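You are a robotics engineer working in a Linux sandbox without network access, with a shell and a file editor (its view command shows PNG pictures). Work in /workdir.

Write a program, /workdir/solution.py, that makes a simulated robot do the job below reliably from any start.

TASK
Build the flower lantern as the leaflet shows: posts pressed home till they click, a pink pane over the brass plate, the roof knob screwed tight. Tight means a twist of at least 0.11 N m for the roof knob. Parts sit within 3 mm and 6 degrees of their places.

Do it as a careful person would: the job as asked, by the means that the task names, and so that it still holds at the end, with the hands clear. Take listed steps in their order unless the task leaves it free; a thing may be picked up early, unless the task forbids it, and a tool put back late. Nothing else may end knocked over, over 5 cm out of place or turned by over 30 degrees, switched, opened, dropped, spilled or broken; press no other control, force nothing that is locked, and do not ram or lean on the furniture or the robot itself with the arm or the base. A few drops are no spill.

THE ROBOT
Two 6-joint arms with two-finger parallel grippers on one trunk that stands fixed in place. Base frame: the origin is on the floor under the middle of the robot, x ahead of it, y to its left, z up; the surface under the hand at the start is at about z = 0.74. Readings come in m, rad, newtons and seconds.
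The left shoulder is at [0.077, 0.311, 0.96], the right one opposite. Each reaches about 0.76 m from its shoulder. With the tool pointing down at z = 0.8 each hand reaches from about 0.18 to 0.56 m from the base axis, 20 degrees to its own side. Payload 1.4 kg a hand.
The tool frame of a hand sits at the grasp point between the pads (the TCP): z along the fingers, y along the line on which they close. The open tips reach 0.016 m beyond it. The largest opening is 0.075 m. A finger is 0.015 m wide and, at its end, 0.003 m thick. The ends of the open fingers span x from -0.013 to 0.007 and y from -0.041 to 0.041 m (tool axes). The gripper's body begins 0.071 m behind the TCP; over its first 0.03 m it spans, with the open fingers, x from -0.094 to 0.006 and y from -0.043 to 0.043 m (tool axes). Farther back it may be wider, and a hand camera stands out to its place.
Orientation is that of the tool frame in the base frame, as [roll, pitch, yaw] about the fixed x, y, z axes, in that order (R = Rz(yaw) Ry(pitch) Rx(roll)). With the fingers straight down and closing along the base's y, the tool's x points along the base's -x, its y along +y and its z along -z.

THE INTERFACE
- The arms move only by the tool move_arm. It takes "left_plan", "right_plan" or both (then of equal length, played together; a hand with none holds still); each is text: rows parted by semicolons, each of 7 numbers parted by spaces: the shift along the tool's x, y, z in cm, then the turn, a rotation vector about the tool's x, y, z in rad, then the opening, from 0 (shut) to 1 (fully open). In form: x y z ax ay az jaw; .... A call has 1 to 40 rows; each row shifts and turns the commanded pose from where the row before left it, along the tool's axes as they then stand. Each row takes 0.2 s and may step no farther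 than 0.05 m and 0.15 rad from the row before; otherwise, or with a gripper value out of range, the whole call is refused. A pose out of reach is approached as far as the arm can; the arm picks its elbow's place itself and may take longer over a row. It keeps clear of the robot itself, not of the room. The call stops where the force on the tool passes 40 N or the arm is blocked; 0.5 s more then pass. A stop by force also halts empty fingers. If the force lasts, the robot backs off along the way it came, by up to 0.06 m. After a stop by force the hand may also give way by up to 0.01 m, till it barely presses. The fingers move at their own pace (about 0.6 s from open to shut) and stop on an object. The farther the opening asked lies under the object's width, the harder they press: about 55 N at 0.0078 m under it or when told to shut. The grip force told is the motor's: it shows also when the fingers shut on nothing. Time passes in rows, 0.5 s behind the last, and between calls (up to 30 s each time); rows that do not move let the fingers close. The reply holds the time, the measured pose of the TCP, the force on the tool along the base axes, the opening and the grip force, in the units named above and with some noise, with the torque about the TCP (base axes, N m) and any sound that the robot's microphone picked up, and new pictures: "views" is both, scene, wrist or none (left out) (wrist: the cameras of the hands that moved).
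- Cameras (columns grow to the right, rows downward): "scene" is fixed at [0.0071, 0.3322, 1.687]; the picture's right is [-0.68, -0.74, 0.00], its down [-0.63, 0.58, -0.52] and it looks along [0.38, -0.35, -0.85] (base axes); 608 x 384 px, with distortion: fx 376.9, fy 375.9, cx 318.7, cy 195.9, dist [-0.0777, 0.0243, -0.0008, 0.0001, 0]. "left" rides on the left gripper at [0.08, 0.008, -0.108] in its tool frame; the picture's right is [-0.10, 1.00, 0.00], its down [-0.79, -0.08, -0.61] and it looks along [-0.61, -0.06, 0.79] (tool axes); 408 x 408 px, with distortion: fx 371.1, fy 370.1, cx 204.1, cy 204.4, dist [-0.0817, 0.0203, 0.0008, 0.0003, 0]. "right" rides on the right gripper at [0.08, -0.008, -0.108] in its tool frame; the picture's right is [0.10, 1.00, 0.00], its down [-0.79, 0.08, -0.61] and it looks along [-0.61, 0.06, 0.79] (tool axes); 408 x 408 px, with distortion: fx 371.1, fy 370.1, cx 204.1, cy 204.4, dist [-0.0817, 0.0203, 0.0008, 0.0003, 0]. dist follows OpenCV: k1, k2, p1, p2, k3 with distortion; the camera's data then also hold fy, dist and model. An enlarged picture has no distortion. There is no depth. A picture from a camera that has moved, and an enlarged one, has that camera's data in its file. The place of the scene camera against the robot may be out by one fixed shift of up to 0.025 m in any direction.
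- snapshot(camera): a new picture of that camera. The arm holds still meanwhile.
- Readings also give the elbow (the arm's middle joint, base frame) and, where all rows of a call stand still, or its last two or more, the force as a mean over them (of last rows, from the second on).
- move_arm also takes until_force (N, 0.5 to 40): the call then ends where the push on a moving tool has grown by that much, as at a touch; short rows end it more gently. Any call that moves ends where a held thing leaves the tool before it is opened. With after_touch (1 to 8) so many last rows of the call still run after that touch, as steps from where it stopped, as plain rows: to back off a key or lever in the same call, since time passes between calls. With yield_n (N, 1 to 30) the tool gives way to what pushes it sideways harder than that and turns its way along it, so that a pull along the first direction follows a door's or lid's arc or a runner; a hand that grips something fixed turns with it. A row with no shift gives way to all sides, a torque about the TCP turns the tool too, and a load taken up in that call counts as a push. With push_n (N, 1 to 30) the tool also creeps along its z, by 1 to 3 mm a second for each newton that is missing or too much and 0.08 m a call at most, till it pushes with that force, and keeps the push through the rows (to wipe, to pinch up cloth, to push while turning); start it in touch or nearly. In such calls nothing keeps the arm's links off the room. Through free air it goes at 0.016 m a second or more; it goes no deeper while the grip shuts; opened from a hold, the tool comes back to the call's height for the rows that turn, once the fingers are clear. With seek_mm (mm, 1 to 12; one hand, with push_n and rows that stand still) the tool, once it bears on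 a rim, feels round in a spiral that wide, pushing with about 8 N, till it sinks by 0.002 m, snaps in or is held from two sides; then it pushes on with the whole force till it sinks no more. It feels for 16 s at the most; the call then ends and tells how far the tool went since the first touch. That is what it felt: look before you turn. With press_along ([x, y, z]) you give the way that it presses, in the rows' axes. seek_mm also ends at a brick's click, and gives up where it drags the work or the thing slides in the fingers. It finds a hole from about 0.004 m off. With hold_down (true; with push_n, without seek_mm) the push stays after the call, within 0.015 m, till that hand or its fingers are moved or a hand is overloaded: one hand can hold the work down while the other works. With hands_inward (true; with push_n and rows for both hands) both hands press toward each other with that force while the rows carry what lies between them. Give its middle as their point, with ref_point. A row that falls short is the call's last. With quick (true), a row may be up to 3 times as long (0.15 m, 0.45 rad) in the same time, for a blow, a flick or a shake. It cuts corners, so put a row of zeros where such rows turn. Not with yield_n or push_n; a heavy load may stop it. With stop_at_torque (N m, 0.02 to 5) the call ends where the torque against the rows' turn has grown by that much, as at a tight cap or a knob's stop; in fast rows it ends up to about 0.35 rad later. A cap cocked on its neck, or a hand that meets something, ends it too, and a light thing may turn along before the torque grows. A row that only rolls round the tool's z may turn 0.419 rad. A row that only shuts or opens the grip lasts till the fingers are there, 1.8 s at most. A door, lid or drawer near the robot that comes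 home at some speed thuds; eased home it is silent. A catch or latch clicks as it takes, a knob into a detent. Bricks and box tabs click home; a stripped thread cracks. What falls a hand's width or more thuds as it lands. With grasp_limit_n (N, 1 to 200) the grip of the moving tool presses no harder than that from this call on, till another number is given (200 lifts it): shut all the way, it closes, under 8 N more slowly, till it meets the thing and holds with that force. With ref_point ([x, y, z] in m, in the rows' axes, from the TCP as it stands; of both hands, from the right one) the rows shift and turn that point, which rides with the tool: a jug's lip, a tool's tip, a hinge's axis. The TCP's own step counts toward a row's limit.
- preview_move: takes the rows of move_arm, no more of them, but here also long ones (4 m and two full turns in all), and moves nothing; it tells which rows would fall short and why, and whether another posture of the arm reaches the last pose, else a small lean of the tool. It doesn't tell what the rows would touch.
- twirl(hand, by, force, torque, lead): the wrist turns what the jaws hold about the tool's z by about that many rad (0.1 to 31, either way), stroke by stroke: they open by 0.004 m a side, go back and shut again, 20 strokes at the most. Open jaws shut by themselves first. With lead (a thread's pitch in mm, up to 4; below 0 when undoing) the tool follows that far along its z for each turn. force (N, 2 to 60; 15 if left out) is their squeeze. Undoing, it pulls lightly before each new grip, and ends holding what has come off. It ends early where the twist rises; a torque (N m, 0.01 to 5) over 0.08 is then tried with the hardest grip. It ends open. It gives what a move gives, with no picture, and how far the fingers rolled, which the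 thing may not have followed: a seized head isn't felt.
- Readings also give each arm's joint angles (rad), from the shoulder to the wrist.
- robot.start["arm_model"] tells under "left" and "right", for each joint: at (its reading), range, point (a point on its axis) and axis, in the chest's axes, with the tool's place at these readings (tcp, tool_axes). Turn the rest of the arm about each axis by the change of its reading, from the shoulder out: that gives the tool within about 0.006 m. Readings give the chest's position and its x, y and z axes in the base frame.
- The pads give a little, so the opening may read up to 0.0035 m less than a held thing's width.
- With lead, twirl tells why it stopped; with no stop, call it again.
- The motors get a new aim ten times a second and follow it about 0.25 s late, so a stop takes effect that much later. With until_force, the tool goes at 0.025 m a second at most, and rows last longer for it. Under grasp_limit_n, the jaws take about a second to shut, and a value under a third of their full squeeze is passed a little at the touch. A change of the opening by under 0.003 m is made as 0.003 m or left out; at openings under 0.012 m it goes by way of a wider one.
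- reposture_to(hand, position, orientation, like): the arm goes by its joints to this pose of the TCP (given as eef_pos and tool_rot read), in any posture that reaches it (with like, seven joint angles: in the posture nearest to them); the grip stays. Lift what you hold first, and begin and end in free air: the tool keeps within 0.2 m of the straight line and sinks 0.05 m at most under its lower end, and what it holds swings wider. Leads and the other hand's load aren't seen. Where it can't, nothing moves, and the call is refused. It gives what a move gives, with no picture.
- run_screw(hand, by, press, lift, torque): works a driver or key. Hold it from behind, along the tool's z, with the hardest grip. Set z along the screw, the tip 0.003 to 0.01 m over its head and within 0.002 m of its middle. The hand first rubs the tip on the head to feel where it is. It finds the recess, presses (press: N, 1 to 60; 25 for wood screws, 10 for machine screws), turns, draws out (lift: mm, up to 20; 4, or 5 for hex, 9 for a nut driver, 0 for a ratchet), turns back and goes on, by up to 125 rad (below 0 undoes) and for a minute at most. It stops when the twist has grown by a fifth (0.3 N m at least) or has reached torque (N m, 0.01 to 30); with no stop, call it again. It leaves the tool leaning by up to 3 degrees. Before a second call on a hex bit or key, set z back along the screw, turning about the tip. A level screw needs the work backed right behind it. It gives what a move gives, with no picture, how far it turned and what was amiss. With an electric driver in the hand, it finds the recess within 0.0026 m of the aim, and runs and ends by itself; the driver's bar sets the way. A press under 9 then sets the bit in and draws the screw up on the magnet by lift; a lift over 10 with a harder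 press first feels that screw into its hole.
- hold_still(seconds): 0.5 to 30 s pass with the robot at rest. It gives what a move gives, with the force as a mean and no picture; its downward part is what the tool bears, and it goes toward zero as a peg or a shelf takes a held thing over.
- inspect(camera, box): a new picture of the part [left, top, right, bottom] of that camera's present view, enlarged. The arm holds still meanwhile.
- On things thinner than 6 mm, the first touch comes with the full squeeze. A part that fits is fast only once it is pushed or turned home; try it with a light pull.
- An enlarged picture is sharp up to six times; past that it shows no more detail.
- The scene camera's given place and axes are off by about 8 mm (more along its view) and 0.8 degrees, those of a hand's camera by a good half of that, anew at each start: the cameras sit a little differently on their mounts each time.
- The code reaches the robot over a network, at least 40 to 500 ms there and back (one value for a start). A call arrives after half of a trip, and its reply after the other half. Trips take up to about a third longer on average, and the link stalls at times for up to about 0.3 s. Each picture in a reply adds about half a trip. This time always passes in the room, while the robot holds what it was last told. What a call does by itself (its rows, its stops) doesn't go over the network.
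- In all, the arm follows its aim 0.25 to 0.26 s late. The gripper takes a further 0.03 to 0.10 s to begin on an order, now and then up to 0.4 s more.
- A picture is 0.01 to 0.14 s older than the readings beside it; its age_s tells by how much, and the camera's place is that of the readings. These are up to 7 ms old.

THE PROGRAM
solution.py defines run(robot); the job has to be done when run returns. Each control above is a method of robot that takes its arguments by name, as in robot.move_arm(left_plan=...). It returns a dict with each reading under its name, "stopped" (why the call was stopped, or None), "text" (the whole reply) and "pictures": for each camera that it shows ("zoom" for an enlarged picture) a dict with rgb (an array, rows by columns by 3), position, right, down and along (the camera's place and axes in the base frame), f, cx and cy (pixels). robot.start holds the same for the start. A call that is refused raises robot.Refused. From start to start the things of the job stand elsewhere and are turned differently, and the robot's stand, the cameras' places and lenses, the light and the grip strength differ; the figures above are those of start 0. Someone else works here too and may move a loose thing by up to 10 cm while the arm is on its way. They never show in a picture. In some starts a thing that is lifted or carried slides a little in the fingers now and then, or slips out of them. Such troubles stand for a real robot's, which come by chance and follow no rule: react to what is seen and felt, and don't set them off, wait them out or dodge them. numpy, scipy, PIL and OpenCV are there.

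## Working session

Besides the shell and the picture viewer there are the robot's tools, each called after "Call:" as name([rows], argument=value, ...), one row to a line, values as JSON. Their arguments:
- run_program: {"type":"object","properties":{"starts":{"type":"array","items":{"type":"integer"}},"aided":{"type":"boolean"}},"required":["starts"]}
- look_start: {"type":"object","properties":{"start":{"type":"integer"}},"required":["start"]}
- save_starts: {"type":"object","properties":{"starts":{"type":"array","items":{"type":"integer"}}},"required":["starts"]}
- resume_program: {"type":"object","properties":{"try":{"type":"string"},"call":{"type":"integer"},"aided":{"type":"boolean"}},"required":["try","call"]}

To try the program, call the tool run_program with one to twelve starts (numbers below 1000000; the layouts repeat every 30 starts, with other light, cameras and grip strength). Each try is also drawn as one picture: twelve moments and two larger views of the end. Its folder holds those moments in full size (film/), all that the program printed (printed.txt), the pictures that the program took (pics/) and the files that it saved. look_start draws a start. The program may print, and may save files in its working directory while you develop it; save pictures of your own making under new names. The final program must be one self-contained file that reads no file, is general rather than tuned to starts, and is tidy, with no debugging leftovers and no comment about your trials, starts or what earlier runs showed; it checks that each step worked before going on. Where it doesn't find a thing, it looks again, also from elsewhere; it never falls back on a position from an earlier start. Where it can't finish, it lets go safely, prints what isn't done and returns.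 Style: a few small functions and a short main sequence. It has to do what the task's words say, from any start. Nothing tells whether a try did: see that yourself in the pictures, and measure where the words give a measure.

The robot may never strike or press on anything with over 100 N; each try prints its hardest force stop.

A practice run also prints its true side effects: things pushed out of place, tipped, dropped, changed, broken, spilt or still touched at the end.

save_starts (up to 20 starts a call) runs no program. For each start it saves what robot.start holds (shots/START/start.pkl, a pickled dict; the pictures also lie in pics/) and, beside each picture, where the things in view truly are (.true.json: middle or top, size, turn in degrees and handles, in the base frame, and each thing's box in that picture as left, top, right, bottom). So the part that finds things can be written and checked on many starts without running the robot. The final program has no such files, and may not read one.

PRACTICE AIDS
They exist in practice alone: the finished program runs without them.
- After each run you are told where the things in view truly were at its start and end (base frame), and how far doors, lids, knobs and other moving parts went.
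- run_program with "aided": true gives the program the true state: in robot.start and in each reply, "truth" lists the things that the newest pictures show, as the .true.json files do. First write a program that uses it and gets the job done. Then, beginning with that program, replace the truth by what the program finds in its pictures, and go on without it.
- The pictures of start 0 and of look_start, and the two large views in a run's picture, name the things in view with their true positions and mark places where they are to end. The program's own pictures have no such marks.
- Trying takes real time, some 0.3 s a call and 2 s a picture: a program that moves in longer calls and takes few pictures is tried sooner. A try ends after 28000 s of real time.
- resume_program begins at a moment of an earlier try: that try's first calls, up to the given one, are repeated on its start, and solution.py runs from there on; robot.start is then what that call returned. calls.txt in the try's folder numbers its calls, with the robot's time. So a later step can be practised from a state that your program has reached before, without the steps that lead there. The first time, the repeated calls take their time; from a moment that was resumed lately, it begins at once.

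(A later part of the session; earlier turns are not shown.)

```bash
cd /workdir/runs; cat 009*/log.txt
```

```text
mount True
left False [0. 0. 0. 0. 0. 0.] [150.39 250.33  11.86   2.23   2.38   4.68] 0.3
left True [ 24.17 278.63  -0.9   -0.78  -1.86   2.09] [150.33 250.4   11.79   2.27   2.33   4.68] 0.3
left False [0. 0. 0. 0. 0. 0.] [7.53 2.97 2.16 0.41 0.51 0.41] 0.1
left False [0. 0. 0. 0. 0. 0.] [14.76  5.75  1.94  0.69  0.71  0.41] 0.1
left False [0. 0. 0. 0. 0. 0.] [12.15  8.95  3.42  0.98  0.93  0.41] 0.2
left False [0. 0. 0. 0. 0. 0.] [7.01 7.02 2.86 0.99 0.94 0.41] 0.2
left True [-38.51   1.     6.57   0.63  -0.47   0.05] [5.92 2.68 3.47 0.96 0.85 0.42] 0.3
board [-58.41 229.3    2.27  -0.02   0.04 -14.03]
mount True
right True [ 20.01 191.71  -0.43   1.35   1.98   1.34] [150.38 250.33  11.96   2.23   2.38   4.68] 0.4
right True [ 0.33 -0.86  0.22  0.2   0.06 -0.01] [1.17 1.53 0.8  0.17 0.18 0.4 ] 0.1
right True [ 2.18  1.56  0.7  -0.2  -0.13  0.16] [3.73 2.09 1.74 0.33 0.42 0.34] 0.3
right True [ 0.01  0.89  0.59 -0.33  0.2   0.11] [1.77 1.78 1.02 0.31 0.4  0.32] 0.0
right True [ 1.08  1.02 -0.49  0.15  0.1   0.1 ] [2.15 1.69 1.68 0.38 0.46 0.31] 0.1
right True [-1.41 -0.25 -0.57  0.09  0.18 -0.09] [1.48 1.11 0.84 0.24 0.25 0.31] 0.1
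right True [ 0.48  0.77 -0.52 -0.07  0.32 -0.16] [1.38 1.19 0.9  0.26 0.31 0.3 ] 0.0
board [-11.18 196.8    1.68   0.07  -0.19   0.13]
mount True
left True [ -25.86 -102.03   -1.91    1.76   -0.62   -1.5 ] [150.39 250.33  11.95   2.23   2.38   4.68] 0.4
left True [ 0.25  0.28  0.73 -0.27 -0.05  0.  ] [1.23 1.55 0.78 0.17 0.19 0.4 ] 0.1
left True [-0.49 -0.57 -1.48  0.51 -0.46 -0.04] [3.5  2.19 1.77 0.36 0.43 0.34] 0.2
left True [ 0.36 -0.41  0.04  0.45 -0.33 -0.08] [1.65 1.65 1.01 0.28 0.37 0.32] 0.0
left True [ 0.79 -0.26 -1.24 -0.47  0.11 -0.24] [2.15 1.76 1.73 0.39 0.45 0.31] 0.1
left True [-1.54 -0.18 -0.58 -0.28  0.34  0.  ] [1.51 1.19 0.88 0.24 0.26 0.31] 0.1
left True [ 0.89 -1.1   0.13 -0.19  0.53  0.12] [1.39 1.21 0.92 0.26 0.31 0.3 ] 0.1
board [ 27.56 -93.11   2.94   0.15  -0.48   0.54]
mount True
right True [ -30.48 -102.84   -0.11    3.29   -1.22    1.92] [150.39 250.33  11.97   2.23   2.38   4.68] 0.4
right True [ 1.17 -0.89  0.79  0.33  0.02  0.02] [1.38 1.67 0.94 0.2  0.24 0.4 ] 0.1
right False [0. 0. 0. 0. 0. 0.] [4.07 2.13 1.69 0.36 0.43 0.35] 0.1
right False [0. 0. 0. 0. 0. 0.] [7.77 4.28 1.5  0.6  0.63 0.35] 0.1
right False [0. 0. 0. 0. 0. 0.] [6.73 4.98 2.71 0.84 0.86 0.35] 0.2
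right True [-0.2   1.66 -1.16  0.01  0.06 -0.05] [4.34 4.02 2.23 0.85 0.88 0.35] 0.2
right True [-0.27  1.02  0.69  0.08  0.56 -0.12] [1.49 2.18 1.41 0.31 0.33 0.32] 0.1
board [ 27.19 -93.35   1.68  -0.13  -0.16   0.91]
```

```bash
cd /workdir && ls -la . src dev && wc -l src/*.py
```

```text
.:
total 76
drwxr-xr-x  9 agent agent  4096 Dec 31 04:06 .
drwxr-xr-x 22 root  root   4096 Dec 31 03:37 ..
drwxr-xr-x  3 agent agent  4096 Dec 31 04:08 dev
drwxr-xr-x  2 agent agent  4096 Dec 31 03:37 pics
drwxr-xr-x 12 agent agent  4096 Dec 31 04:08 runs
drwxr-xr-x 32 agent agent  4096 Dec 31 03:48 shots
-rw-r--r--  1 agent agent 33404 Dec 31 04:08 solution.py
drwxr-xr-x  2 agent agent  4096 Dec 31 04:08 src
drwxr-xr-x  3 agent agent  4096 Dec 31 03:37 start0
drwxr-xr-x  2 agent agent  4096 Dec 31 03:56 v

dev:
total 47980
drwxr-xr-x 3 agent agent     4096 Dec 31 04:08 .
drwxr-xr-x 9 agent agent     4096 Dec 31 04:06 ..
drwxr-xr-x 2 agent agent     4096 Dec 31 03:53 __pycache__
-rwxr-xr-x 1 agent agent      260 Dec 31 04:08 build.py
-rw-r--r-- 1 agent agent     1348 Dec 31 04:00 common.py
-rw-r--r-- 1 agent agent      679 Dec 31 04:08 dbg.py
-rw-r--r-- 1 agent agent     1903 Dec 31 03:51 kin.py
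-rw-r--r-- 1 agent agent     1592 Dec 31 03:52 lib0.py
-rw-r--r-- 1 agent agent 49048551 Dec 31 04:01 loc.pkl
-rw-r--r-- 1 agent agent     3340 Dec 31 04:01 models0.py
-rwxr-xr-x 1 agent agent      788 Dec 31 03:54 mont.py
-rw-r--r-- 1 agent agent     1098 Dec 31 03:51 t1.py
-rw-r--r-- 1 agent agent     1439 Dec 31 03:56 t2.py
-rw-r--r-- 1 agent agent      974 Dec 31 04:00 t3.py
-rw-r--r-- 1 agent agent      789 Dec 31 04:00 t4.py
-rw-r--r-- 1 agent agent     1370 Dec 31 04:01 t5.py
-rw-r--r-- 1 agent agent      806 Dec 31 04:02 t6.py
-rw-r--r-- 1 agent agent     1817 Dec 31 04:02 t7.py
-rw-r--r-- 1 agent agent     1203 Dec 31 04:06 t8.py
-rw-r--r-- 1 agent agent     1469 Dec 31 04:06 t9.py
-rw-r--r-- 1 agent agent     1033 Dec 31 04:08 x1.py

src:
total 56
drwxr-xr-x 2 agent agent 4096 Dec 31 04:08 .
drwxr-xr-x 9 agent agent 4096 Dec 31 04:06 ..
-rw-r--r-- 1 agent agent 1495 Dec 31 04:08 a_geom.py
-rw-r--r-- 1 agent agent 4071 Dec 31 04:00 b_shape.py
-rw-r--r-- 1 agent agent 2398 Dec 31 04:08 c_kit.py
-rw-r--r-- 1 agent agent 7990 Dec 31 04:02 d_vision.py
-rw-r--r-- 1 agent agent 4102 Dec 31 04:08 e_grid.py
-rw-r--r-- 1 agent agent 4898 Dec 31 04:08 f_chain.py
-rw-r--r-- 1 agent agent 4344 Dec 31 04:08 g_arm.py
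-rw-r--r-- 1 agent agent 2394 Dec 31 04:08 h_world.py
   69 src/a_geom.py
   90 src/b_shape.py
   51 src/c_kit.py
  150 src/d_vision.py
   70 src/e_grid.py
   96 src/f_chain.py
   85 src/g_arm.py
   46 src/h_world.py
  657 total
```

```bash
cd /workdir && cat src/a_geom.py src/b_shape.py src/c_kit.py
```

```text
import cv2
import numpy as np
from scipy.ndimage import gaussian_filter1d
from scipy.spatial import ConvexHull
from scipy.spatial.transform import Rotation

MM, DEG, GAMMA = 0.001, np.pi / 180, 2.2
EX, EY, EZ = np.eye(3)


# ---------------------------------------------------------------- geometry

def turn(vector):
    return cv2.Rodrigues(np.array(vector, float))[0]


def turn_vector(R):
    return Rotation.from_matrix(R[:3, :3]).as_rotvec()


def pose(position=(0, 0, 0), R=np.eye(3)):
    T = np.eye(4)
    T[:3, :3], T[:3, 3] = R, position
    return T


def upright(x, y, z=0.0, yaw=0.0):
    return pose([x, y, z], turn(yaw * EZ))


def inv(T):
    return pose(-T[:3, :3].T @ T[:3, 3], T[:3, :3].T)


def apply(T, points):
    return np.asarray(points, float) @ T[:3, :3].T + T[:3, 3]


def moved(T, shift):
    return pose(T[:3, 3] + shift, T[:3, :3])


def nudge(step):
    """The pose of a small step: three shifts, then a rotation vector."""
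    return pose(step[:3], turn(step[3:]))


def step_of(T):
    return np.r_[T[:3, 3], turn_vector(T)]


def unit(v):
    return v / np.maximum(np.linalg.norm(v, axis=-1, keepdims=True), 1e-12)


def spread(shift_mm, turn_deg):
    return np.r_[np.broadcast_to(shift_mm, 3) * MM, np.broadcast_to(turn_deg, 3) * DEG]


def yaw_of(T):
    return np.arctan2(T[1, 0] - T[0, 1], T[0, 0] + T[1, 1])


def lean_of(T):
    return np.arccos(np.clip(T[2, 2], -1, 1))


def wrap(angle, period):
    return (angle + period / 2) % period - period / 2


# ---------------------------------------------------------------- shapes of the things

CREASE, OUTLINE, CORNER, RULING = range(4)
SQUARE = np.array([[1.0, 1], [-1, 1], [-1, -1], [1, -1]])
ROUND = np.array([[np.cos(a), np.sin(a)] for a in np.arange(24) * np.pi / 12])


class Shape:
    """Short pieces of a thing's edges, and convex blocks that hide what is behind them. Built in mm."""

    def __init__(self):
        self.rows, self.blocks = [], []

    def line(self, a, b, face1=EZ, face2=EZ, kind=CREASE, piece=6):
        a, b = np.array(a, float), np.array(b, float)
        n = max(1, round(np.linalg.norm(b - a) / piece))
        for i in range(n):
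            middle = a + (b - a) * (i + 0.5) / n
            self.rows.append(np.r_[middle * MM, (b - a) / (2 * n) * MM, face1, face2, kind])

    def surface(self, outline, profile, at=(0, 0), piece=6):
        """Sweeps a profile of (half width, height) round an outline; the material is on the profile's left."""
        rings = [np.c_[outline * width + at, np.full(len(outline), z)] for width, z in profile]
        faces = [unit(np.cross(np.roll(a + b, -1, 0) - a - b, b - a)) for a, b in zip(rings, rings[1:])]
        for i in range(len(outline)):
            for k, face in enumerate(faces):
                if abs(face[i, 2]) < 0.99:
                    kind = CREASE if len(outline) == 4 else OUTLINE
                    self.line(rings[k][i], rings[k + 1][i], face[i - 1], face[i], kind, piece)
            j = (i + 1) % len(outline)
            for k in range(1, len(faces)):
                one, two = faces[k - 1][i], faces[k][i]
                bulges = one @ (rings[k + 1][i] - rings[k][i]) < 0
                kind = OUTLINE if one @ two > 0.87 else CREASE if bulges else CORNER
                self.line(rings[k][i], rings[k][j], one, two, kind, piece)

    def block(self, outline, low, high, at=(0, 0)):
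        outline = outline[::3] if len(outline) > 12 else outline
        a, b = (np.c_[outline * width + at, np.full(len(outline), z)] * MM for width, z in (low, high))
        normals = np.r_[unit(np.cross(np.roll(a + b, -1, 0) - a - b, b - a)), [-EZ, EZ]]
        self.blocks.append((normals, (normals * np.r_[a, a[:1], b[:1]]).sum(1)))

    def solid(self, outline, profile, at=(0, 0), piece=6):
        self.surface(outline, [(0, profile[0][1])] + profile + [(0, profile[-1][1])], at, piece)
        for low, high in zip(profile, profile[1:]):
            if high[1] > low[1]:
                self.block(outline, low, high, at)

    def hole(self, outline, width, z, at=(0, 0), piece=6):
        ring = np.c_[outline * width + at, np.full(len(outline), z)]
        for a, b in zip(ring, np.roll(ring, -1, 0)):
            self.line(a, b, piece=piece)

    def done(self):
        rows = np.array(self.rows).reshape(-1, 13)
        self.middle, self.half, self.face1, self.face2 = (rows[:, i:i + 3] for i in (0, 3, 6, 9))
        self.kind = rows[:, 12].astype(int)
        return self


class Thing:
    """A shape at a pose, given in the board's frame or in that of its holder."""

    def __init__(self, shape, local, holder=None, name=""):
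        self.shape, self.local, self.holder, self.name = shape, local, holder, name

    @property
    def T(self):
        return self.holder.T @ self.local if self.holder else self.local

    def chain(self):
        return [self] + (self.holder.chain() if self.holder else [])


def hidden(eye, points, things, shrink=0.4 * MM):
    """Which of the points lie behind a block of one of the things, seen from the eye."""
    covered = np.zeros(len(points), bool)
    for thing in things:
        back = inv(thing.T)
        origin = apply(back, eye)
        rays = apply(back, points) - origin
        for normals, offsets in thing.shape.blocks:
            slope = rays @ normals.T + 1e-12
            crossing = (offsets - shrink - normals @ origin) / slope
            enter = np.where(slope < 0, crossing, 0).max(1)
            leave = np.where(slope > 0, crossing, 1).min(1)
            covered |= enter < leave
    return covered


# The board's frame has its origin on the mat under the middle of the lantern's base, x away from the robot.
GRID, GRID_START = 20 * MM, np.array([-185.15, -360.15]) * MM
MAT_MIDDLE, MAT_HALF, MAT_THICK = np.array([-45, 0]) * MM, np.array([150, 380]) * MM, 8 * MM
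DECK, PITCH = 24 * MM, 45 * MM


def board_shape():
    s = Shape()
    for i in range(15):
        for j in range(37):
            corner = np.r_[GRID_START / MM + [20 * i, 20 * j], 0.1]
            for way in [EX] * (i < 14) + [EY] * (j < 36):
                s.line(corner + 3 * way, corner + 17 * way, kind=RULING, piece=20)
    s.solid(SQUARE * MAT_HALF / MM, [(1, -8), (1, 0)], MAT_MIDDLE / MM, piece=15)
    s.solid(SQUARE, [(65.8, 0), (65.8, 24)])
    for corner in SQUARE * PITCH / MM:
        s.hole(SQUARE, 10.75, 24, corner, piece=7)
    s.surface(ROUND, [(40, 24), (28.1, 24), (28.1, 30), (22.7, 30), (22.7, 24)], piece=9)
    s.solid(SQUARE * [20, 112], [(1, 0), (1, 14)], (60, 240), piece=9)
    s.solid(SQUARE * [48, 108], [(1, 0), (1, 17.7)], (43.2, -240.2), piece=9)
    return s.done()


def finger_outline():
    """The open fingers' outline as their own camera sees it, in the tool's frame."""
    s, toward = Shape(), unit(EX - EZ)
    for side in (-1, 1):
        corners = np.array([[7, 55.4, -36], [7, 44.9, -10.7], [7, 40.2, 16], [7, 37.5, 16], [-6.8, 37.75, 16],
                            [-43.3, 39.5, -26]]) * [1, side, 1]
        for a, b in zip(corners, corners[1:]):
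            s.line(a, b, toward, toward, piece=3.5)
    return s.done()


def hand_shape(opening, margin=2):
    """The hand as blocks that hide things, a little larger than it is."""
    s = Shape()
    pieces = [[[x, side * (opening / MM / 2 + y), z] for z, back, thick in levels for x in (7, back) for y in (0, thick)]
              for side in (-1, 1) for levels in zip(FINGER, FINGER[1:])]
    pieces += [[[x, y, z] for x in xs for y in (-half, half) for z in zs]
               for xs, half, zs in (((-96, 8), 55, (-101, -60)), ((-76, -12), 32, (-260, -101)))]
    for piece in pieces:
        planes = np.unique(ConvexHull(np.array(piece) * MM).equations.round(6), axis=0)
        s.blocks.append((planes[:, :3], margin * MM - planes[:, 3]))
    return s.done()


# Along a finger: height in the tool's z, the x of its sloping edge, and its thickness.
FINGER = [(16, -8, 3), (-11, -31, 7.5), (-36, -54, 18), (-60, -94, 30)]
```

```bash
cd /workdir && cat src/d_vision.py src/e_grid.py
```

```text
# ---------------------------------------------------------------- fitting shapes to pictures

class View(Thing):
    """A picture and the pose of its camera."""

    def __init__(self, picture, local, holder=None):
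        super().__init__(None, local, holder)
        self.rgb = np.asarray(picture["rgb"], np.float32)
        self.light = self.rgb ** GAMMA
        self.focal = np.array([picture["f"], picture.get("fy", picture["f"])])
        self.centre = np.array([picture["cx"], picture["cy"]])
        self.dist = np.array(picture.get("dist", np.zeros(5)), float)
        self.size = np.array(self.rgb.shape[1::-1])

    def pixels(self, local):
        xy = np.clip(local[..., :2] / np.maximum(local[..., 2:], 1e-3), -1.5, 1.5)
        x, y = xy[..., 0], xy[..., 1]
        k1, k2, p1, p2 = self.dist[:4]
        r2 = x * x + y * y
        radial = 1 + r2 * (k1 + r2 * k2)
        bent = [x * radial + 2 * p1 * x * y + p2 * (r2 + 2 * x * x), y * radial + 2 * p2 * x * y + p1 * (r2 + 2 * y * y)]
        return np.stack(bent, -1) * self.focal + self.centre

    def project(self, points):
        return self.pixels(apply(inv(self.T), points))

    def rays(self, pixels):
        """Directions of the pixels in the camera's axes."""
        plain = (np.asarray(pixels, float).reshape(-1, 1, 2) - self.centre) / self.focal
        xy = cv2.undistortPoints(plain, np.eye(3), self.dist).reshape(-1, 2)
        return np.c_[xy, np.ones(len(xy))]

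    def inside(self, pixels, margin=3):
        return np.all((pixels > margin) & (pixels < self.size - 1 - margin), -1)

    def colours(self, pixels, image=None):
        grid = pixels.reshape(-1, pixels.shape[-2], 2).astype(np.float32)
        values = cv2.remap(self.rgb if image is None else image, grid, None, cv2.INTER_LINEAR,
                           borderMode=cv2.BORDER_REPLICATE)
        return values.reshape(pixels.shape[:-1] + values.shape[2:])

    def visible(self, thing, others):
        """Indices of the thing's edge pieces that this camera should see."""
        shape, T, eye = thing.shape, thing.T, self.T[:3, 3]
        toward = unit(apply(inv(T), eye) - shape.middle)
        a, b = (toward * shape.face1).sum(1), (toward * shape.face2).sum(1)
        facing = np.select([shape.kind == OUTLINE, shape.kind == CORNER],
                           [a * b < 0, np.minimum(a, b) > 0.05], np.maximum(a, b) > 0)
        points = apply(T, shape.middle)
        ahead = (points - eye) @ self.T[:3, 2] > 0.03
        index = np.flatnonzero(facing & ahead & self.inside(self.project(points)))
        for end in (-0.7, 0.7):
            index = index[~hidden(eye, apply(T, shape.middle[index] + end * shape.half[index]), others)]
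        return index


class Edges:
    """The edges that a picture shows near the places where a thing's edge pieces are expected."""

    def __init__(self, view, thing, others, radius):
        index = view.visible(thing, others)
        shape = thing.shape
        a, b = (view.project(apply(thing.T, shape.middle[index] + s * shape.half[index])) for s in (-1, 1))
        long_enough = np.linalg.norm(b - a, axis=1) > 1.5
        self.view, self.thing, self.index = view, thing, index[long_enough]
        self.points, half = shape.middle[self.index], (b - a)[long_enough] / 2
        self.ruling = shape.kind[self.index] == RULING
        self.normal = unit(half[:, ::-1] * [-1, 1])
        self.origin = view.project(apply(thing.T, self.points))
        self.weight = np.minimum(1, np.linalg.norm(half, axis=1) / 3)
        self.miss = np.full(len(self.index), np.inf)
        if len(self.index):
            self.search(half, radius)

    def search(self, half, radius):
        across = np.arange(-radius - 3, radius + 3.1, 0.5)
        along = np.linspace(-0.7, 0.7, 5)
        grid = (self.origin[:, None, None] + along[:, None, None] * half[:, None, None]
                + across[:, None] * self.normal[:, None, None])
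        profile = self.view.colours(grid, self.view.light).mean(1)
        level = GAMMA * (gaussian_filter1d(profile.mean(2), 4, axis=1) + 25 ** GAMMA)
        step = np.linalg.norm(gaussian_filter1d(profile, 1.3, axis=1, order=1), axis=2)
        ridge = -5 * gaussian_filter1d(profile.mean(2), 2.2, axis=1, order=2)
        response = np.where(self.ruling[:, None], ridge, step)
        left, top, right = response[:, :-2], response[:, 1:-1], response[:, 2:]
        peak = (top > left) & (top >= right) & (np.abs(across[1:-1]) <= radius)
        strength = np.where(peak, top / level[:, 1:-1], 0)
        place = across[1:-1] + 0.25 * (right - left) / np.maximum(2 * top - left - right, 1e-6)
        best = np.argsort(-strength, 1)[:, :4]
        self.places = np.take_along_axis(place, best, 1)
        self.sure = np.clip((np.take_along_axis(strength, best, 1) - 0.015) / 0.05, 0, 1)

    def equations(self, scale):
        """Rows, misses and weights of the pieces for a small motion of the thing in the board's frame."""
        view, world = self.view, apply(self.thing.T, self.points)
        local = apply(inv(view.T), world)
        offset = ((view.pixels(local) - self.origin) * self.normal).sum(1)
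        misses = self.places - offset[:, None]
        votes = self.sure / (1 + (misses / scale) ** 2) ** 2
        pick = np.arange(len(votes)), votes.argmax(1)
        self.miss = np.where(self.sure[pick] > 0.1, misses[pick], np.inf)
        gain = self.normal * view.focal / local[:, 2:]
        push = np.c_[gain, -(gain * local[:, :2]).sum(1) / local[:, 2]] @ view.T[:3, :3].T
        return np.c_[push, np.cross(world, push)], misses[pick], votes[pick] * self.weight


class Fit:
    """Adjusts the poses in `free` (pose holder: how far it may be off) till the things lie on the pictures' edges."""

    def __init__(self, views, things, free, others=(), radii=(8, 3), expected=None):
        self.free, self.nodes = free, list(free)
        self.expected = {node: node.local.copy() for node in free} | (expected or {})
        for radius in radii:
            self.edges = [Edges(view, thing, [*things, *others], radius) for view in views for thing in things]
            self.edges = [edges for edges in self.edges if len(edges.index)]
            for scale in np.geomspace(radius * 0.7, max(0.7, radius * 0.2), 5):
                self.improve(scale)

    def improve(self, scale):
        sigma = np.concatenate([self.free[node] for node in self.nodes])
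        astray = np.concatenate([step_of(inv(self.expected[node]) @ node.local) for node in self.nodes])
        H, g = np.diag(sigma ** -2), -astray / sigma ** 2
        for edges in self.edges:
            rows, misses, weights = edges.equations(scale)
            J = np.zeros((len(rows), len(sigma)))
            for i, node in enumerate(self.nodes):
                sign = (node in edges.thing.chain()) - (node in edges.view.chain())
                R, p = node.T[:3, :3], node.T[:3, 3]
                J[:, 6 * i:6 * i + 6] = sign * np.c_[rows[:, :3] @ R, (rows[:, 3:] - np.cross(p, rows[:, :3])) @ R]
            weights = weights / max(0.8, scale) ** 2
            H, g = H + J.T @ (weights[:, None] * J), g + J.T @ (weights * misses)
        self.covariance = np.linalg.inv(H)
        for node, step in zip(self.nodes, (self.covariance @ g).reshape(-1, 6)):
            node.local = node.local @ nudge(step)

    def doubt(self, node):
        i = 6 * self.nodes.index(node)
        return np.sqrt(np.diag(self.covariance)[i:i + 6])

    def support(self, thing, view=None, rulings=False):
        """How many of the thing's pieces lie on an edge, and how many were looked for."""
        hits = [np.abs(edges.miss[edges.ruling == rulings]) < 1 for edges in self.edges
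                if edges.thing is thing and view in (None, edges.view)]
        return sum(int(hit.sum()) for hit in hits), sum(len(hit) for hit in hits)

    def share(self, thing, view=None, rulings=False):
        hits, sought = self.support(thing, view, rulings)
        return hits / (sought + 3)


def ruled_lines(view):
    """Rays to the mat's thin pale lines, and the normal of the plane through the camera and each line."""
    grey = np.log(view.rgb.mean(2) + 20)
    thin = cv2.morphologyEx(cv2.GaussianBlur(grey, (0, 0), 0.7), cv2.MORPH_TOPHAT, np.ones((7, 7)))
    ground = cv2.medianBlur(view.rgb.astype(np.uint8), 9).astype(np.float32)
    dull = (np.ptp(ground, axis=2) < 0.22 * ground.max(2)) & (ground.max(2) > 30) & (ground.max(2) < 190)
    gx, gy = (cv2.Sobel(thin, cv2.CV_32F, *order) for order in ((1, 0), (0, 1)))
    xx, yy, xy = (cv2.GaussianBlur(a, (0, 0), 2.5) for a in (gx * gx, gy * gy, gx * gy))
    straight = np.hypot(xx - yy, 2 * xy) > 0.7 * (xx + yy)
    rows, columns = np.nonzero((thin > 0.1) & dull & straight)
    across = 0.5 * np.arctan2(2 * xy, xx - yy)[rows, columns]
    pixels = np.c_[columns, rows]
    if len(pixels) < 200:
        return None
    rays = view.rays(pixels)
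    return rays, unit(np.cross(rays, view.rays(pixels + np.c_[-np.sin(across), np.cos(across)])))


def pose_over_grid(view):
    """The camera's pose from the mat's lines alone, up to whole squares. It starts from the view's pose."""
    lines = ruled_lines(view)
    if lines is None:
        return None
    (rays, planes), R = lines, view.T[:3, :3]
    for scale in np.geomspace(0.2, 0.02, 20):
        normals = planes @ R.T
        runs_along = (np.abs(normals[:, 1]) < np.abs(normals[:, 0])).astype(int)
        direction = np.eye(3)[runs_along]
        miss = (normals * direction).sum(1)
        J, weight = np.cross(normals, direction), 1 / (1 + (miss / scale) ** 2) ** 2
        R = turn(-np.linalg.solve(J.T @ (weight[:, None] * J) + 0.1 * np.eye(3), J.T @ (weight * miss))) @ R
    rays = rays @ R.T
    flat = rays[:, :2] / np.maximum(-rays[:, 2:], 1e-3)
    weight = weight * (np.linalg.norm(flat, axis=1) < 1.6)
    heights = view.T[2, 3] + np.arange(-30, 30) * MM
    waves = np.array([np.exp(2j * np.pi * np.outer(heights, flat[:, axis]) / GRID) @ (weight * (runs_along != axis))
                      for axis in (0, 1)])
    best = np.abs(waves).sum(0).argmax()
    phase = -np.angle(waves[:, best]) / (2 * np.pi) * GRID + GRID_START
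    return pose([*(view.T[:2, 3] + wrap(phase - view.T[:2, 3], GRID)), heights[best]], R)


def edge_field(view):
    """Per pixel, how surely an edge passes, as a vector at twice its normal's angle. The mat's lines are left out."""
    image = cv2.GaussianBlur(np.log(cv2.morphologyEx(view.rgb, cv2.MORPH_OPEN, np.ones((4, 4))) + 25), (0, 0), 0.8)
    gx, gy = (cv2.Sobel(image, cv2.CV_32F, *order, scale=1 / 8) for order in ((1, 0), (0, 1)))
    xx, yy, xy = (cv2.GaussianBlur(a.sum(2), (0, 0), 1.5) for a in (gx * gx, gy * gy, gx * gy))
    return np.dstack([xx - yy, 2 * xy]) / (xx + yy + 0.002)[..., None]


def edge_scores(view, shape, T, shifts, others, most=400):
    """For the shape at pose T plus each shift: its pieces' summed agreement with the picture, and their number."""
    field, index = edge_field(view), np.flatnonzero(shape.kind != RULING)
    index = index[::1 + len(index) // most]
    columns, rows = np.meshgrid(*(np.arange(2, size, 4) for size in view.size))
    reach = apply(view.T, 0.16 * view.rays(np.dstack([columns, rows])))
    clear = ~hidden(view.T[:3, 3], reach, others).reshape(rows.shape)
    clear = cv2.resize(clear.astype(np.float32), tuple(view.size))
    points = apply(T, shape.middle[index]) + shifts[:, None]
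    toward = view.T[:3, 3] - points
    a, b = ((toward * (face[index] @ T[:3, :3].T)).sum(2) for face in (shape.face1, shape.face2))
    facing = np.select([shape.kind[index] == OUTLINE, shape.kind[index] == CORNER],
                       [a * b < 0, np.minimum(a, b) > 0], np.maximum(a, b) > 0)
    pixels = view.project(points)
    way = unit(view.project(points + shape.half[index] @ T[:3, :3].T) - pixels)
    counted = facing * view.inside(pixels) * view.colours(pixels, clear)
    doubled = np.dstack([way[..., 1] ** 2 - way[..., 0] ** 2, -2 * way[..., 0] * way[..., 1]])
    return (counted * (view.colours(pixels, field) * doubled).sum(2)).sum(1), counted.sum(1)
```

```bash
cd /workdir && cat src/f_chain.py src/g_arm.py src/h_world.py; cat dev/x1.py dev/dbg.py dev/common.py dev/build.py dev/mont.py
```

```text
# ---------------------------------------------------------------- the arms

JOINTS = [0, 1, 3, 4, 5, 6]


def hand_pose(position, yaw, tilt):
    """Fingers down, then tilted forward about the closing line, then turned about the vertical."""
    return pose(position, turn(yaw * EZ) @ turn(-tilt * EY) @ np.diag([-1.0, 1, -1]))


class Chain:
    """The joints of one arm, in the robot's frame."""

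    def __init__(self, start, side):
        model = start["arm_model"][side]
        chest = pose(start["chest position"], Rotation.from_matrix(np.transpose(start["chest axes"])).as_matrix())
        self.zero, self.range = np.array(model["at"])[JOINTS], np.array(model["range"])[JOINTS]
        self.points = apply(chest, np.array(model["point"])[JOINTS])
        self.axes = unit(np.array(model["axis"])[JOINTS] @ chest[:3, :3].T)
        self.tool = chest @ pose(model["tcp"], Rotation.from_matrix(np.transpose(model["tool_axes"])).as_matrix())
        self.usable = self.range + [0.05, -0.05]
        self.usable[2, 0] = 0.48

    def forward(self, angles):
        """The tool's pose, and a point on each joint's axis with that axis."""
        R, shift, points, axes = np.eye(3), np.zeros(3), np.empty((6, 3)), np.empty((6, 3))
        for i, angle in enumerate(angles - self.zero):
            points[i], axes[i] = R @ self.points[i] + shift, R @ self.axes[i]
            R = R @ turn(self.axes[i] * angle)
            shift = points[i] - R @ self.points[i]
        return pose(shift, R) @ self.tool, points, axes

    def solve(self, goal):
        """Joint angles for a pose of the tool, and whether they reach it well inside their ranges."""
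        toward = goal[:2, 3] - 0.17 * goal[:2, 2] - 0.04 * goal[:2, 0] - self.points[0, :2]
        angles = np.array([np.arctan2(toward[1], toward[0]) * self.axes[0, 2], 0.6, 1.4, 0.8, 1.57, 0])
        for _ in range(25):
            T, points, axes = self.forward(angles)
            miss = np.r_[goal[:3, 3] - T[:3, 3], 0.2 * cv2.Rodrigues(goal[:3, :3] @ T[:3, :3].T)[0].ravel()]
            if miss @ miss < 0.3e-3 ** 2:
                return angles, True
            J = np.c_[np.cross(axes, T[:3, 3] - points), 0.2 * axes].T
            step = J.T @ np.linalg.solve(J @ J.T + 2e-5 * np.eye(6), miss)
            before, angles = angles, np.clip(angles + step * min(1, 0.7 / np.abs(step).max()), *self.usable.T)
            if np.abs(angles - before).max() < 2e-4:
                break
        return angles, False


class Calibration:
    """A Kalman filter for where the tool truly is on the board, given the motors' readings.

    Its state: the joints' zero errors (6), their play (6), the sag of three joints under the arm's weight (3),
    an offset of the tool (6) and an offset of the board (6).
    """
    PLAY = np.array([0.12, 0.08, 0.08, 0.15, 0.25, 0.25]) * DEG

    def __init__(self, chain, board):
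        self.chain, self.board, self.state = chain, board, np.zeros(27)
        self.P = np.diag(np.r_[np.array([0.6, 0.8, 0.8, 2, 2, 3.5]) * DEG, self.PLAY, [1 * DEG] * 3,
                               spread(1.5, 0.5), spread([150, 250, 10], [0.2, 0.2, 3])] ** 2)

    def predict(self, angles, reading, state=None):
        state = self.state if state is None else state
        T, points, axes = self.chain.forward(angles)
        weights = np.array([points[1] + points[2], points[2] + points[3], points[4] + T[:3, 3]]) / 2
        load = [np.cross(weights[i:] - points[i + 1], -EZ).sum(0) @ axes[i + 1] for i in range(3)]
        true = angles + state[:6] + state[6:12] + np.r_[0, 1.3 * state[12:15] * load, 0, 0]
        return nudge(state[21:]) @ self.board @ self.chain.forward(true)[0] @ inv(T) @ reading @ nudge(state[15:21])

    def slopes(self, angles, reading):
        back = inv(self.predict(angles, reading))
        return np.array([step_of(back @ self.predict(angles, reading, self.state + 1e-5 * one))
                         for one in np.eye(27)]).T / 1e-5

    def doubt(self, angles, reading):
        H = self.slopes(angles, reading)
        return np.sqrt(np.diag(H @ self.P @ H.T))

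    def travelled(self, change):
        kept = np.ones(27)
        kept[6:12] = np.exp(-np.abs(change) / (1.0 * DEG) - 0.05)
        self.state, self.P = self.state * kept, self.P * np.outer(kept, kept)
        self.P[6:12, 6:12] += np.diag(self.PLAY ** 2 * (1 - kept[6:12] ** 2))

    def learn(self, angles, reading, seen, covariance):
        noise, before = 2 * covariance + np.diag(spread(0.15, 0.04) ** 2), self.state
        for _ in range(2):
            H = self.slopes(angles, reading)
            gain = self.P @ H.T @ np.linalg.inv(H @ self.P @ H.T + noise)
            miss = step_of(inv(self.predict(angles, reading)) @ seen)
            self.state = before + gain @ (miss + H @ (self.state - before))
        self.P = (np.eye(27) - gain @ H) @ self.P
        self.P = (self.P + self.P.T) / 2


def camera_pose(picture):
    axes = np.c_[picture["right"], picture["down"], picture["along"]]
    return pose(picture["position"], Rotation.from_matrix(axes).as_matrix())


class Arm(Thing):
    """One arm. As a thing it is the hand, at its best known pose on the board."""

    def __init__(self, robot, side):
        super().__init__(None, np.eye(4), name=side)
        self.robot, self.side, self.sign = robot, side, 1 if side == "left" else -1
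        self.chain_model = Chain(robot.start, side)
        self.calibration = Calibration(self.chain_model, upright(-0.47, 0, -0.748))
        self.angles, self.jaw, self.held = np.array(robot.start[side + "_joint angles"])[JOINTS], 1.0, None
        self.read(robot.start)
        self.command = self.reading
        self.mount = inv(self.reading) @ camera_pose(robot.start["pictures"][side])

    def read(self, reply):
        side, angles = self.side, np.array(reply[self.side + "_joint angles"])[JOINTS]
        self.calibration.travelled(angles - self.angles)
        self.reply, self.angles = reply, angles
        self.reading = pose(reply[side + "_eef_pos"], Rotation.from_euler("xyz", reply[side + "_tool_rot"]).as_matrix())
        self.force, self.opening = np.array(reply[side + "_wrist_force"]), reply[side + "_opening"]
        self.shape = hand_shape(self.opening)
        self.local = self.calibration.predict(self.angles, self.reading)

    def reading_for(self, goal):
        """What the motors have to read for the tool to be truly at the goal."""
        reading = self.reading @ inv(self.local) @ goal
        angles, _ = self.chain_model.solve(reading)
        return reading @ inv(self.calibration.predict(angles, self.chain_model.forward(angles)[0])) \
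            @ goal @ inv(reading) @ self.chain_model.forward(angles)[0]

    def rows_to(self, command, stride=0.03, swing=0.11):
        shift, rotation = command[:3, 3] - self.command[:3, 3], turn_vector(inv(self.command) @ command)
        n = int(np.ceil(max(np.linalg.norm(shift) / stride, np.linalg.norm(rotation) / swing, 1e-3)))
        rows = [np.r_[100 * shift / n @ self.command[:3, :3] @ turn(rotation * i / n), rotation / n, self.jaw]
                for i in range(n)]
        self.command = command
        return rows

    def still(self, count=1):
        return [np.r_[np.zeros(6), self.jaw]] * count

    def send(self, rows, **options):
        """Plays the rows; returns why they were stopped, if they were."""
        for first in range(0, len(rows), 40):
            plan = "; ".join(" ".join(f"{value:.5f}" for value in row) for row in rows[first:first + 40])
            self.read(self.robot.move_arm(**{self.side + "_plan": plan}, **options))
            if self.reply["stopped"]:
                self.command = self.reading
                break
        return self.reply["stopped"]

    def go(self, *goals, stride=0.03):
        rows = [row for goal in goals for row in self.rows_to(self.reading_for(goal), stride)]
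        stopped = self.send(rows + self.still())
        self.command = self.command @ nudge(0.3 * step_of(inv(self.command) @ self.reading))
        return stopped

    def grip(self, opening, **options):
        self.jaw = float(np.clip(opening / 0.075, 0, 1))
        self.send(self.still(), **options)

    def view(self, box=None):
        if box is None:
            return View(self.robot.snapshot(camera=self.side)["pictures"][self.side], self.mount, self)
        return View(self.robot.inspect(camera=self.side, box=[int(v) for v in box])["pictures"]["zoom"], self.mount, self)

    def learn(self, fit):
        i = 6 * fit.nodes.index(self)
        self.calibration.learn(self.angles, self.reading, self.local, fit.covariance[i:i + 6, i:i + 6])

    def fit_mount(self, view):
        """Finds how the camera sits on the hand from the outline of the open fingers; tells whether it did."""
        picture = dict(rgb=np.clip(view.rgb, 30, 80), f=view.focal[0], fy=view.focal[1], cx=view.centre[0],
                       cy=view.centre[1], dist=view.dist)
        plain, fingers = View(picture, self.mount), Thing(finger_outline(), np.eye(4))
        fit = Fit([plain], [fingers], {plain: spread(4, 0.4)}, radii=(32, 12, 4, 2))
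        if fit.share(fingers) > 0.7:
            self.mount = view.local = plain.local
        return fit.share(fingers) > 0.7


class World:
    """What is known of the board and of the things on it."""

    def __init__(self, robot):
        self.robot, self.board, self.things = robot, Thing(board_shape(), np.eye(4), name="board"), []
        self.arms = [Arm(robot, "left"), Arm(robot, "right")]

    def blockers(self):
        return self.things + self.arms

    def find_board(self, arm, view, doubt):
        """Places the hand by the mat's lines, taking the whole squares that suit the board's other edges best."""
        expected, over_grid = arm.local, pose_over_grid(view)
        if over_grid is None:
            return False
        arm.local = over_grid @ inv(arm.mount)
        span = np.minimum(np.round(3 * np.linalg.norm(doubt[:3]) / GRID + 0.5), [7, 18])
        shifts = np.array([[i, j, 0] for i in np.arange(-span[0], span[0] + 1) for j in np.arange(-span[1], span[1] + 1)]) * GRID
        agreeing, counted = edge_scores(view, self.board.shape, np.eye(4), -shifts, [arm], most=1500)
        first, tried = arm.local, []
        for shift in shifts[np.argsort(0.3 * counted - agreeing)[:5]]:
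            arm.local = moved(first, shift)
            fit = Fit([view], [self.board], {arm: spread(8, 2)}, self.blockers(), radii=(4, 2.5))
            hits, sought = np.add(fit.support(self.board), fit.support(self.board, rulings=True))
            tried.append((hits - 0.4 * sought, arm.local))
        tried.sort(key=lambda entry: -entry[0])
        rivals = [score for score, T in tried if np.linalg.norm(T[:3, 3] - tried[0][1][:3, 3]) > 0.01]
        found = tried[0][0] > max([40] + [score + 20 for score in rivals])
        arm.local = tried[0][1] if found else expected
        return found

    def locate(self, arm, view):
        """Refines the hand's pose from a picture of its camera; tells whether the picture bore that out."""
        doubt = arm.calibration.doubt(arm.angles, arm.reading)
        if (doubt > spread(3, 0.8)).any() and not self.find_board(arm, view, doubt):
            return False
        expected = arm.local
        fit = Fit([view], [self.board], {arm: np.minimum(2 * doubt, spread(5, 1.5))}, self.blockers(), radii=(9, 4, 2))
        hits, sought = np.add(fit.support(self.board), fit.support(self.board, rulings=True))
        if hits < max(30, 0.45 * sought):
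            arm.local = expected
            return False
        arm.learn(fit)
        return True
def run(robot):
    W = World(robot); n = 0
    for arm in W.arms:
        s = arm.sign
        arm.send(arm.rows_to(hand_pose([0.25, s * 0.42, 0.99], 0, 0)))
    for arm in W.arms:
        s = arm.sign; first = True
        for x, y, z, yaw, tilt in [(0.28, .12, .98, 0, 0), (0.25, .1, .98, 0, 0), (0.25, .28, .99, 0, 0), (0.25, .46, .99, 0, 0), (.42, .45, .96, -60, 5), (.44, .3, .96, -90, 5), (.42, .12, .96, -90, 10)]:
            arm.send(arm.rows_to(hand_pose([x, s * y, z], s * yaw * DEG, tilt * DEG)) + arm.still())
            v = arm.view()
            if first: log('mount', arm.fit_mount(v)); first = False
            T0 = arm.T; d = arm.calibration.doubt(arm.angles, arm.reading) / spread(1, 1); t = time.time()
            ok = W.locate(arm, v)
            log(arm.side, ok, sd(inv(T0) @ arm.T), d, round(time.time() - t, 1))
            keep(f'{arm.side}{n:02d}', v, ok=ok); n += 1
        arm.send(arm.rows_to(hand_pose([0.25, s * 0.42, 0.99], 0, 0)))
        log('board', arm.calibration.state[21:] / spread(1, 1))


import pickle, sys, time
np.set_printoptions(precision=2, suppress=True, linewidth=200)
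_log = open('log.txt', 'w', buffering=1)
def log(*a): print(*a, file=_log)
def keep(name, view, **extra):
    cv2.imwrite(name + '.jpg', view.rgb[..., ::-1].astype(np.uint8), [1, 92])
    pic = dict(rgb=view.rgb.astype(np.uint8), f=view.focal[0], fy=view.focal[1], cx=view.centre[0], cy=view.centre[1], dist=view.dist)
    pickle.dump(dict(pic=pic, T=view.T, mount=view.local, opening=getattr(view.holder, 'opening', None), **extra), open(name + '.pkl', 'wb'))
def sd(T): return step_of(T) / spread(1, 1)
def truths(r):
    c = r['truth']; return c['things'] if isinstance(c, dict) else c
import sys,pickle,glob,json,time
sys.path.insert(0,'/workdir/dev')
for f in sorted(glob.glob('/workdir/src/*.py')): exec(compile(open(f).read(),f,'exec'))
from mont import mont
np.set_printoptions(precision=2,suppress=True,linewidth=200)
def campose(p):
    u,_,v=np.linalg.svd(np.c_[p['right'],p['down'],p['along']]); return pose(p['position'],u@v)
def load(run): return {n:(p,a) for n,p,a in pickle.load(open(f'/workdir/runs/{run}/log.pkl','rb'))}
def rectify(v,x0,x1,y0,y1,z=0,res=1.0):
    X,Y=np.meshgrid(np.arange(x1,x0,-res),np.arange(y1,y0,-res),indexing='ij')
    px=v.project(np.dstack([X,Y,np.full_like(X,z)])*MM)
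    return (v.colours(px)*v.inside(px)[...,None]).astype(np.uint8)[...,::-1]
def gam(rgb): return (255*(np.asarray(rgb)/255.)**0.6).astype(np.uint8)
def draw(fit,view,k=2,things=None):
    im=cv2.resize(gam(view.rgb)[...,::-1],None,fx=k,fy=k,interpolation=cv2.INTER_CUBIC).copy()
    for e in fit.edges:
        if e.view is not view: continue
        s=e.thing.shape
        a,b=(view.project(apply(e.thing.T,s.middle[e.index]+t*s.half[e.index])) for t in(-.5,.5))
        for p,q,m in zip(a,b,e.miss):
            c=(0,255,0) if abs(m)<1 else (0,0,255) if np.isfinite(m) else (255,128,0)
            cv2.line(im,tuple((((p+.5)*k-.5)*16).astype(int)),tuple((((q+.5)*k-.5)*16).astype(int)),c,1,cv2.LINE_AA,4)
    return im
#!/usr/bin/env python3
"""build.py [extra files...]: src/*.py (+extras) -> solution.py"""
import sys,glob
open('/workdir/solution.py','w').write(''.join(open(f).read() for f in sorted(glob.glob('/workdir/src/*.py'))+['/workdir/dev/'+a for a in sys.argv[1:]]))
#!/usr/bin/env python3
import sys,cv2,numpy as np,os
def mont(ims,out,cols=3,size=None):
    if size: ims=[cv2.resize(i,(size,int(size*i.shape[0]/i.shape[1])),interpolation=cv2.INTER_AREA if size<i.shape[1] else cv2.INTER_CUBIC) for i in ims]
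    h=max(i.shape[0] for i in ims);w=max(i.shape[1] for i in ims)
    ims=[cv2.copyMakeBorder(i,0,h-i.shape[0],0,w-i.shape[1],0) for i in ims]
    while len(ims)%cols: ims.append(np.zeros_like(ims[0]))
    cv2.imwrite(out,np.vstack([np.hstack(ims[i:i+cols]) for i in range(0,len(ims),cols)]))
if __name__=='__main__':
    ims=[]
    for f in sys.argv[4:]:
        i=cv2.imread(f); cv2.putText(i,os.path.basename(f)[:-4],(3,12),0,0.45,(0,255,255),1); ims.append(i)
    mont(ims,'/workdir/v/'+sys.argv[1]+'.png',int(sys.argv[2]),int(sys.argv[3]))
```

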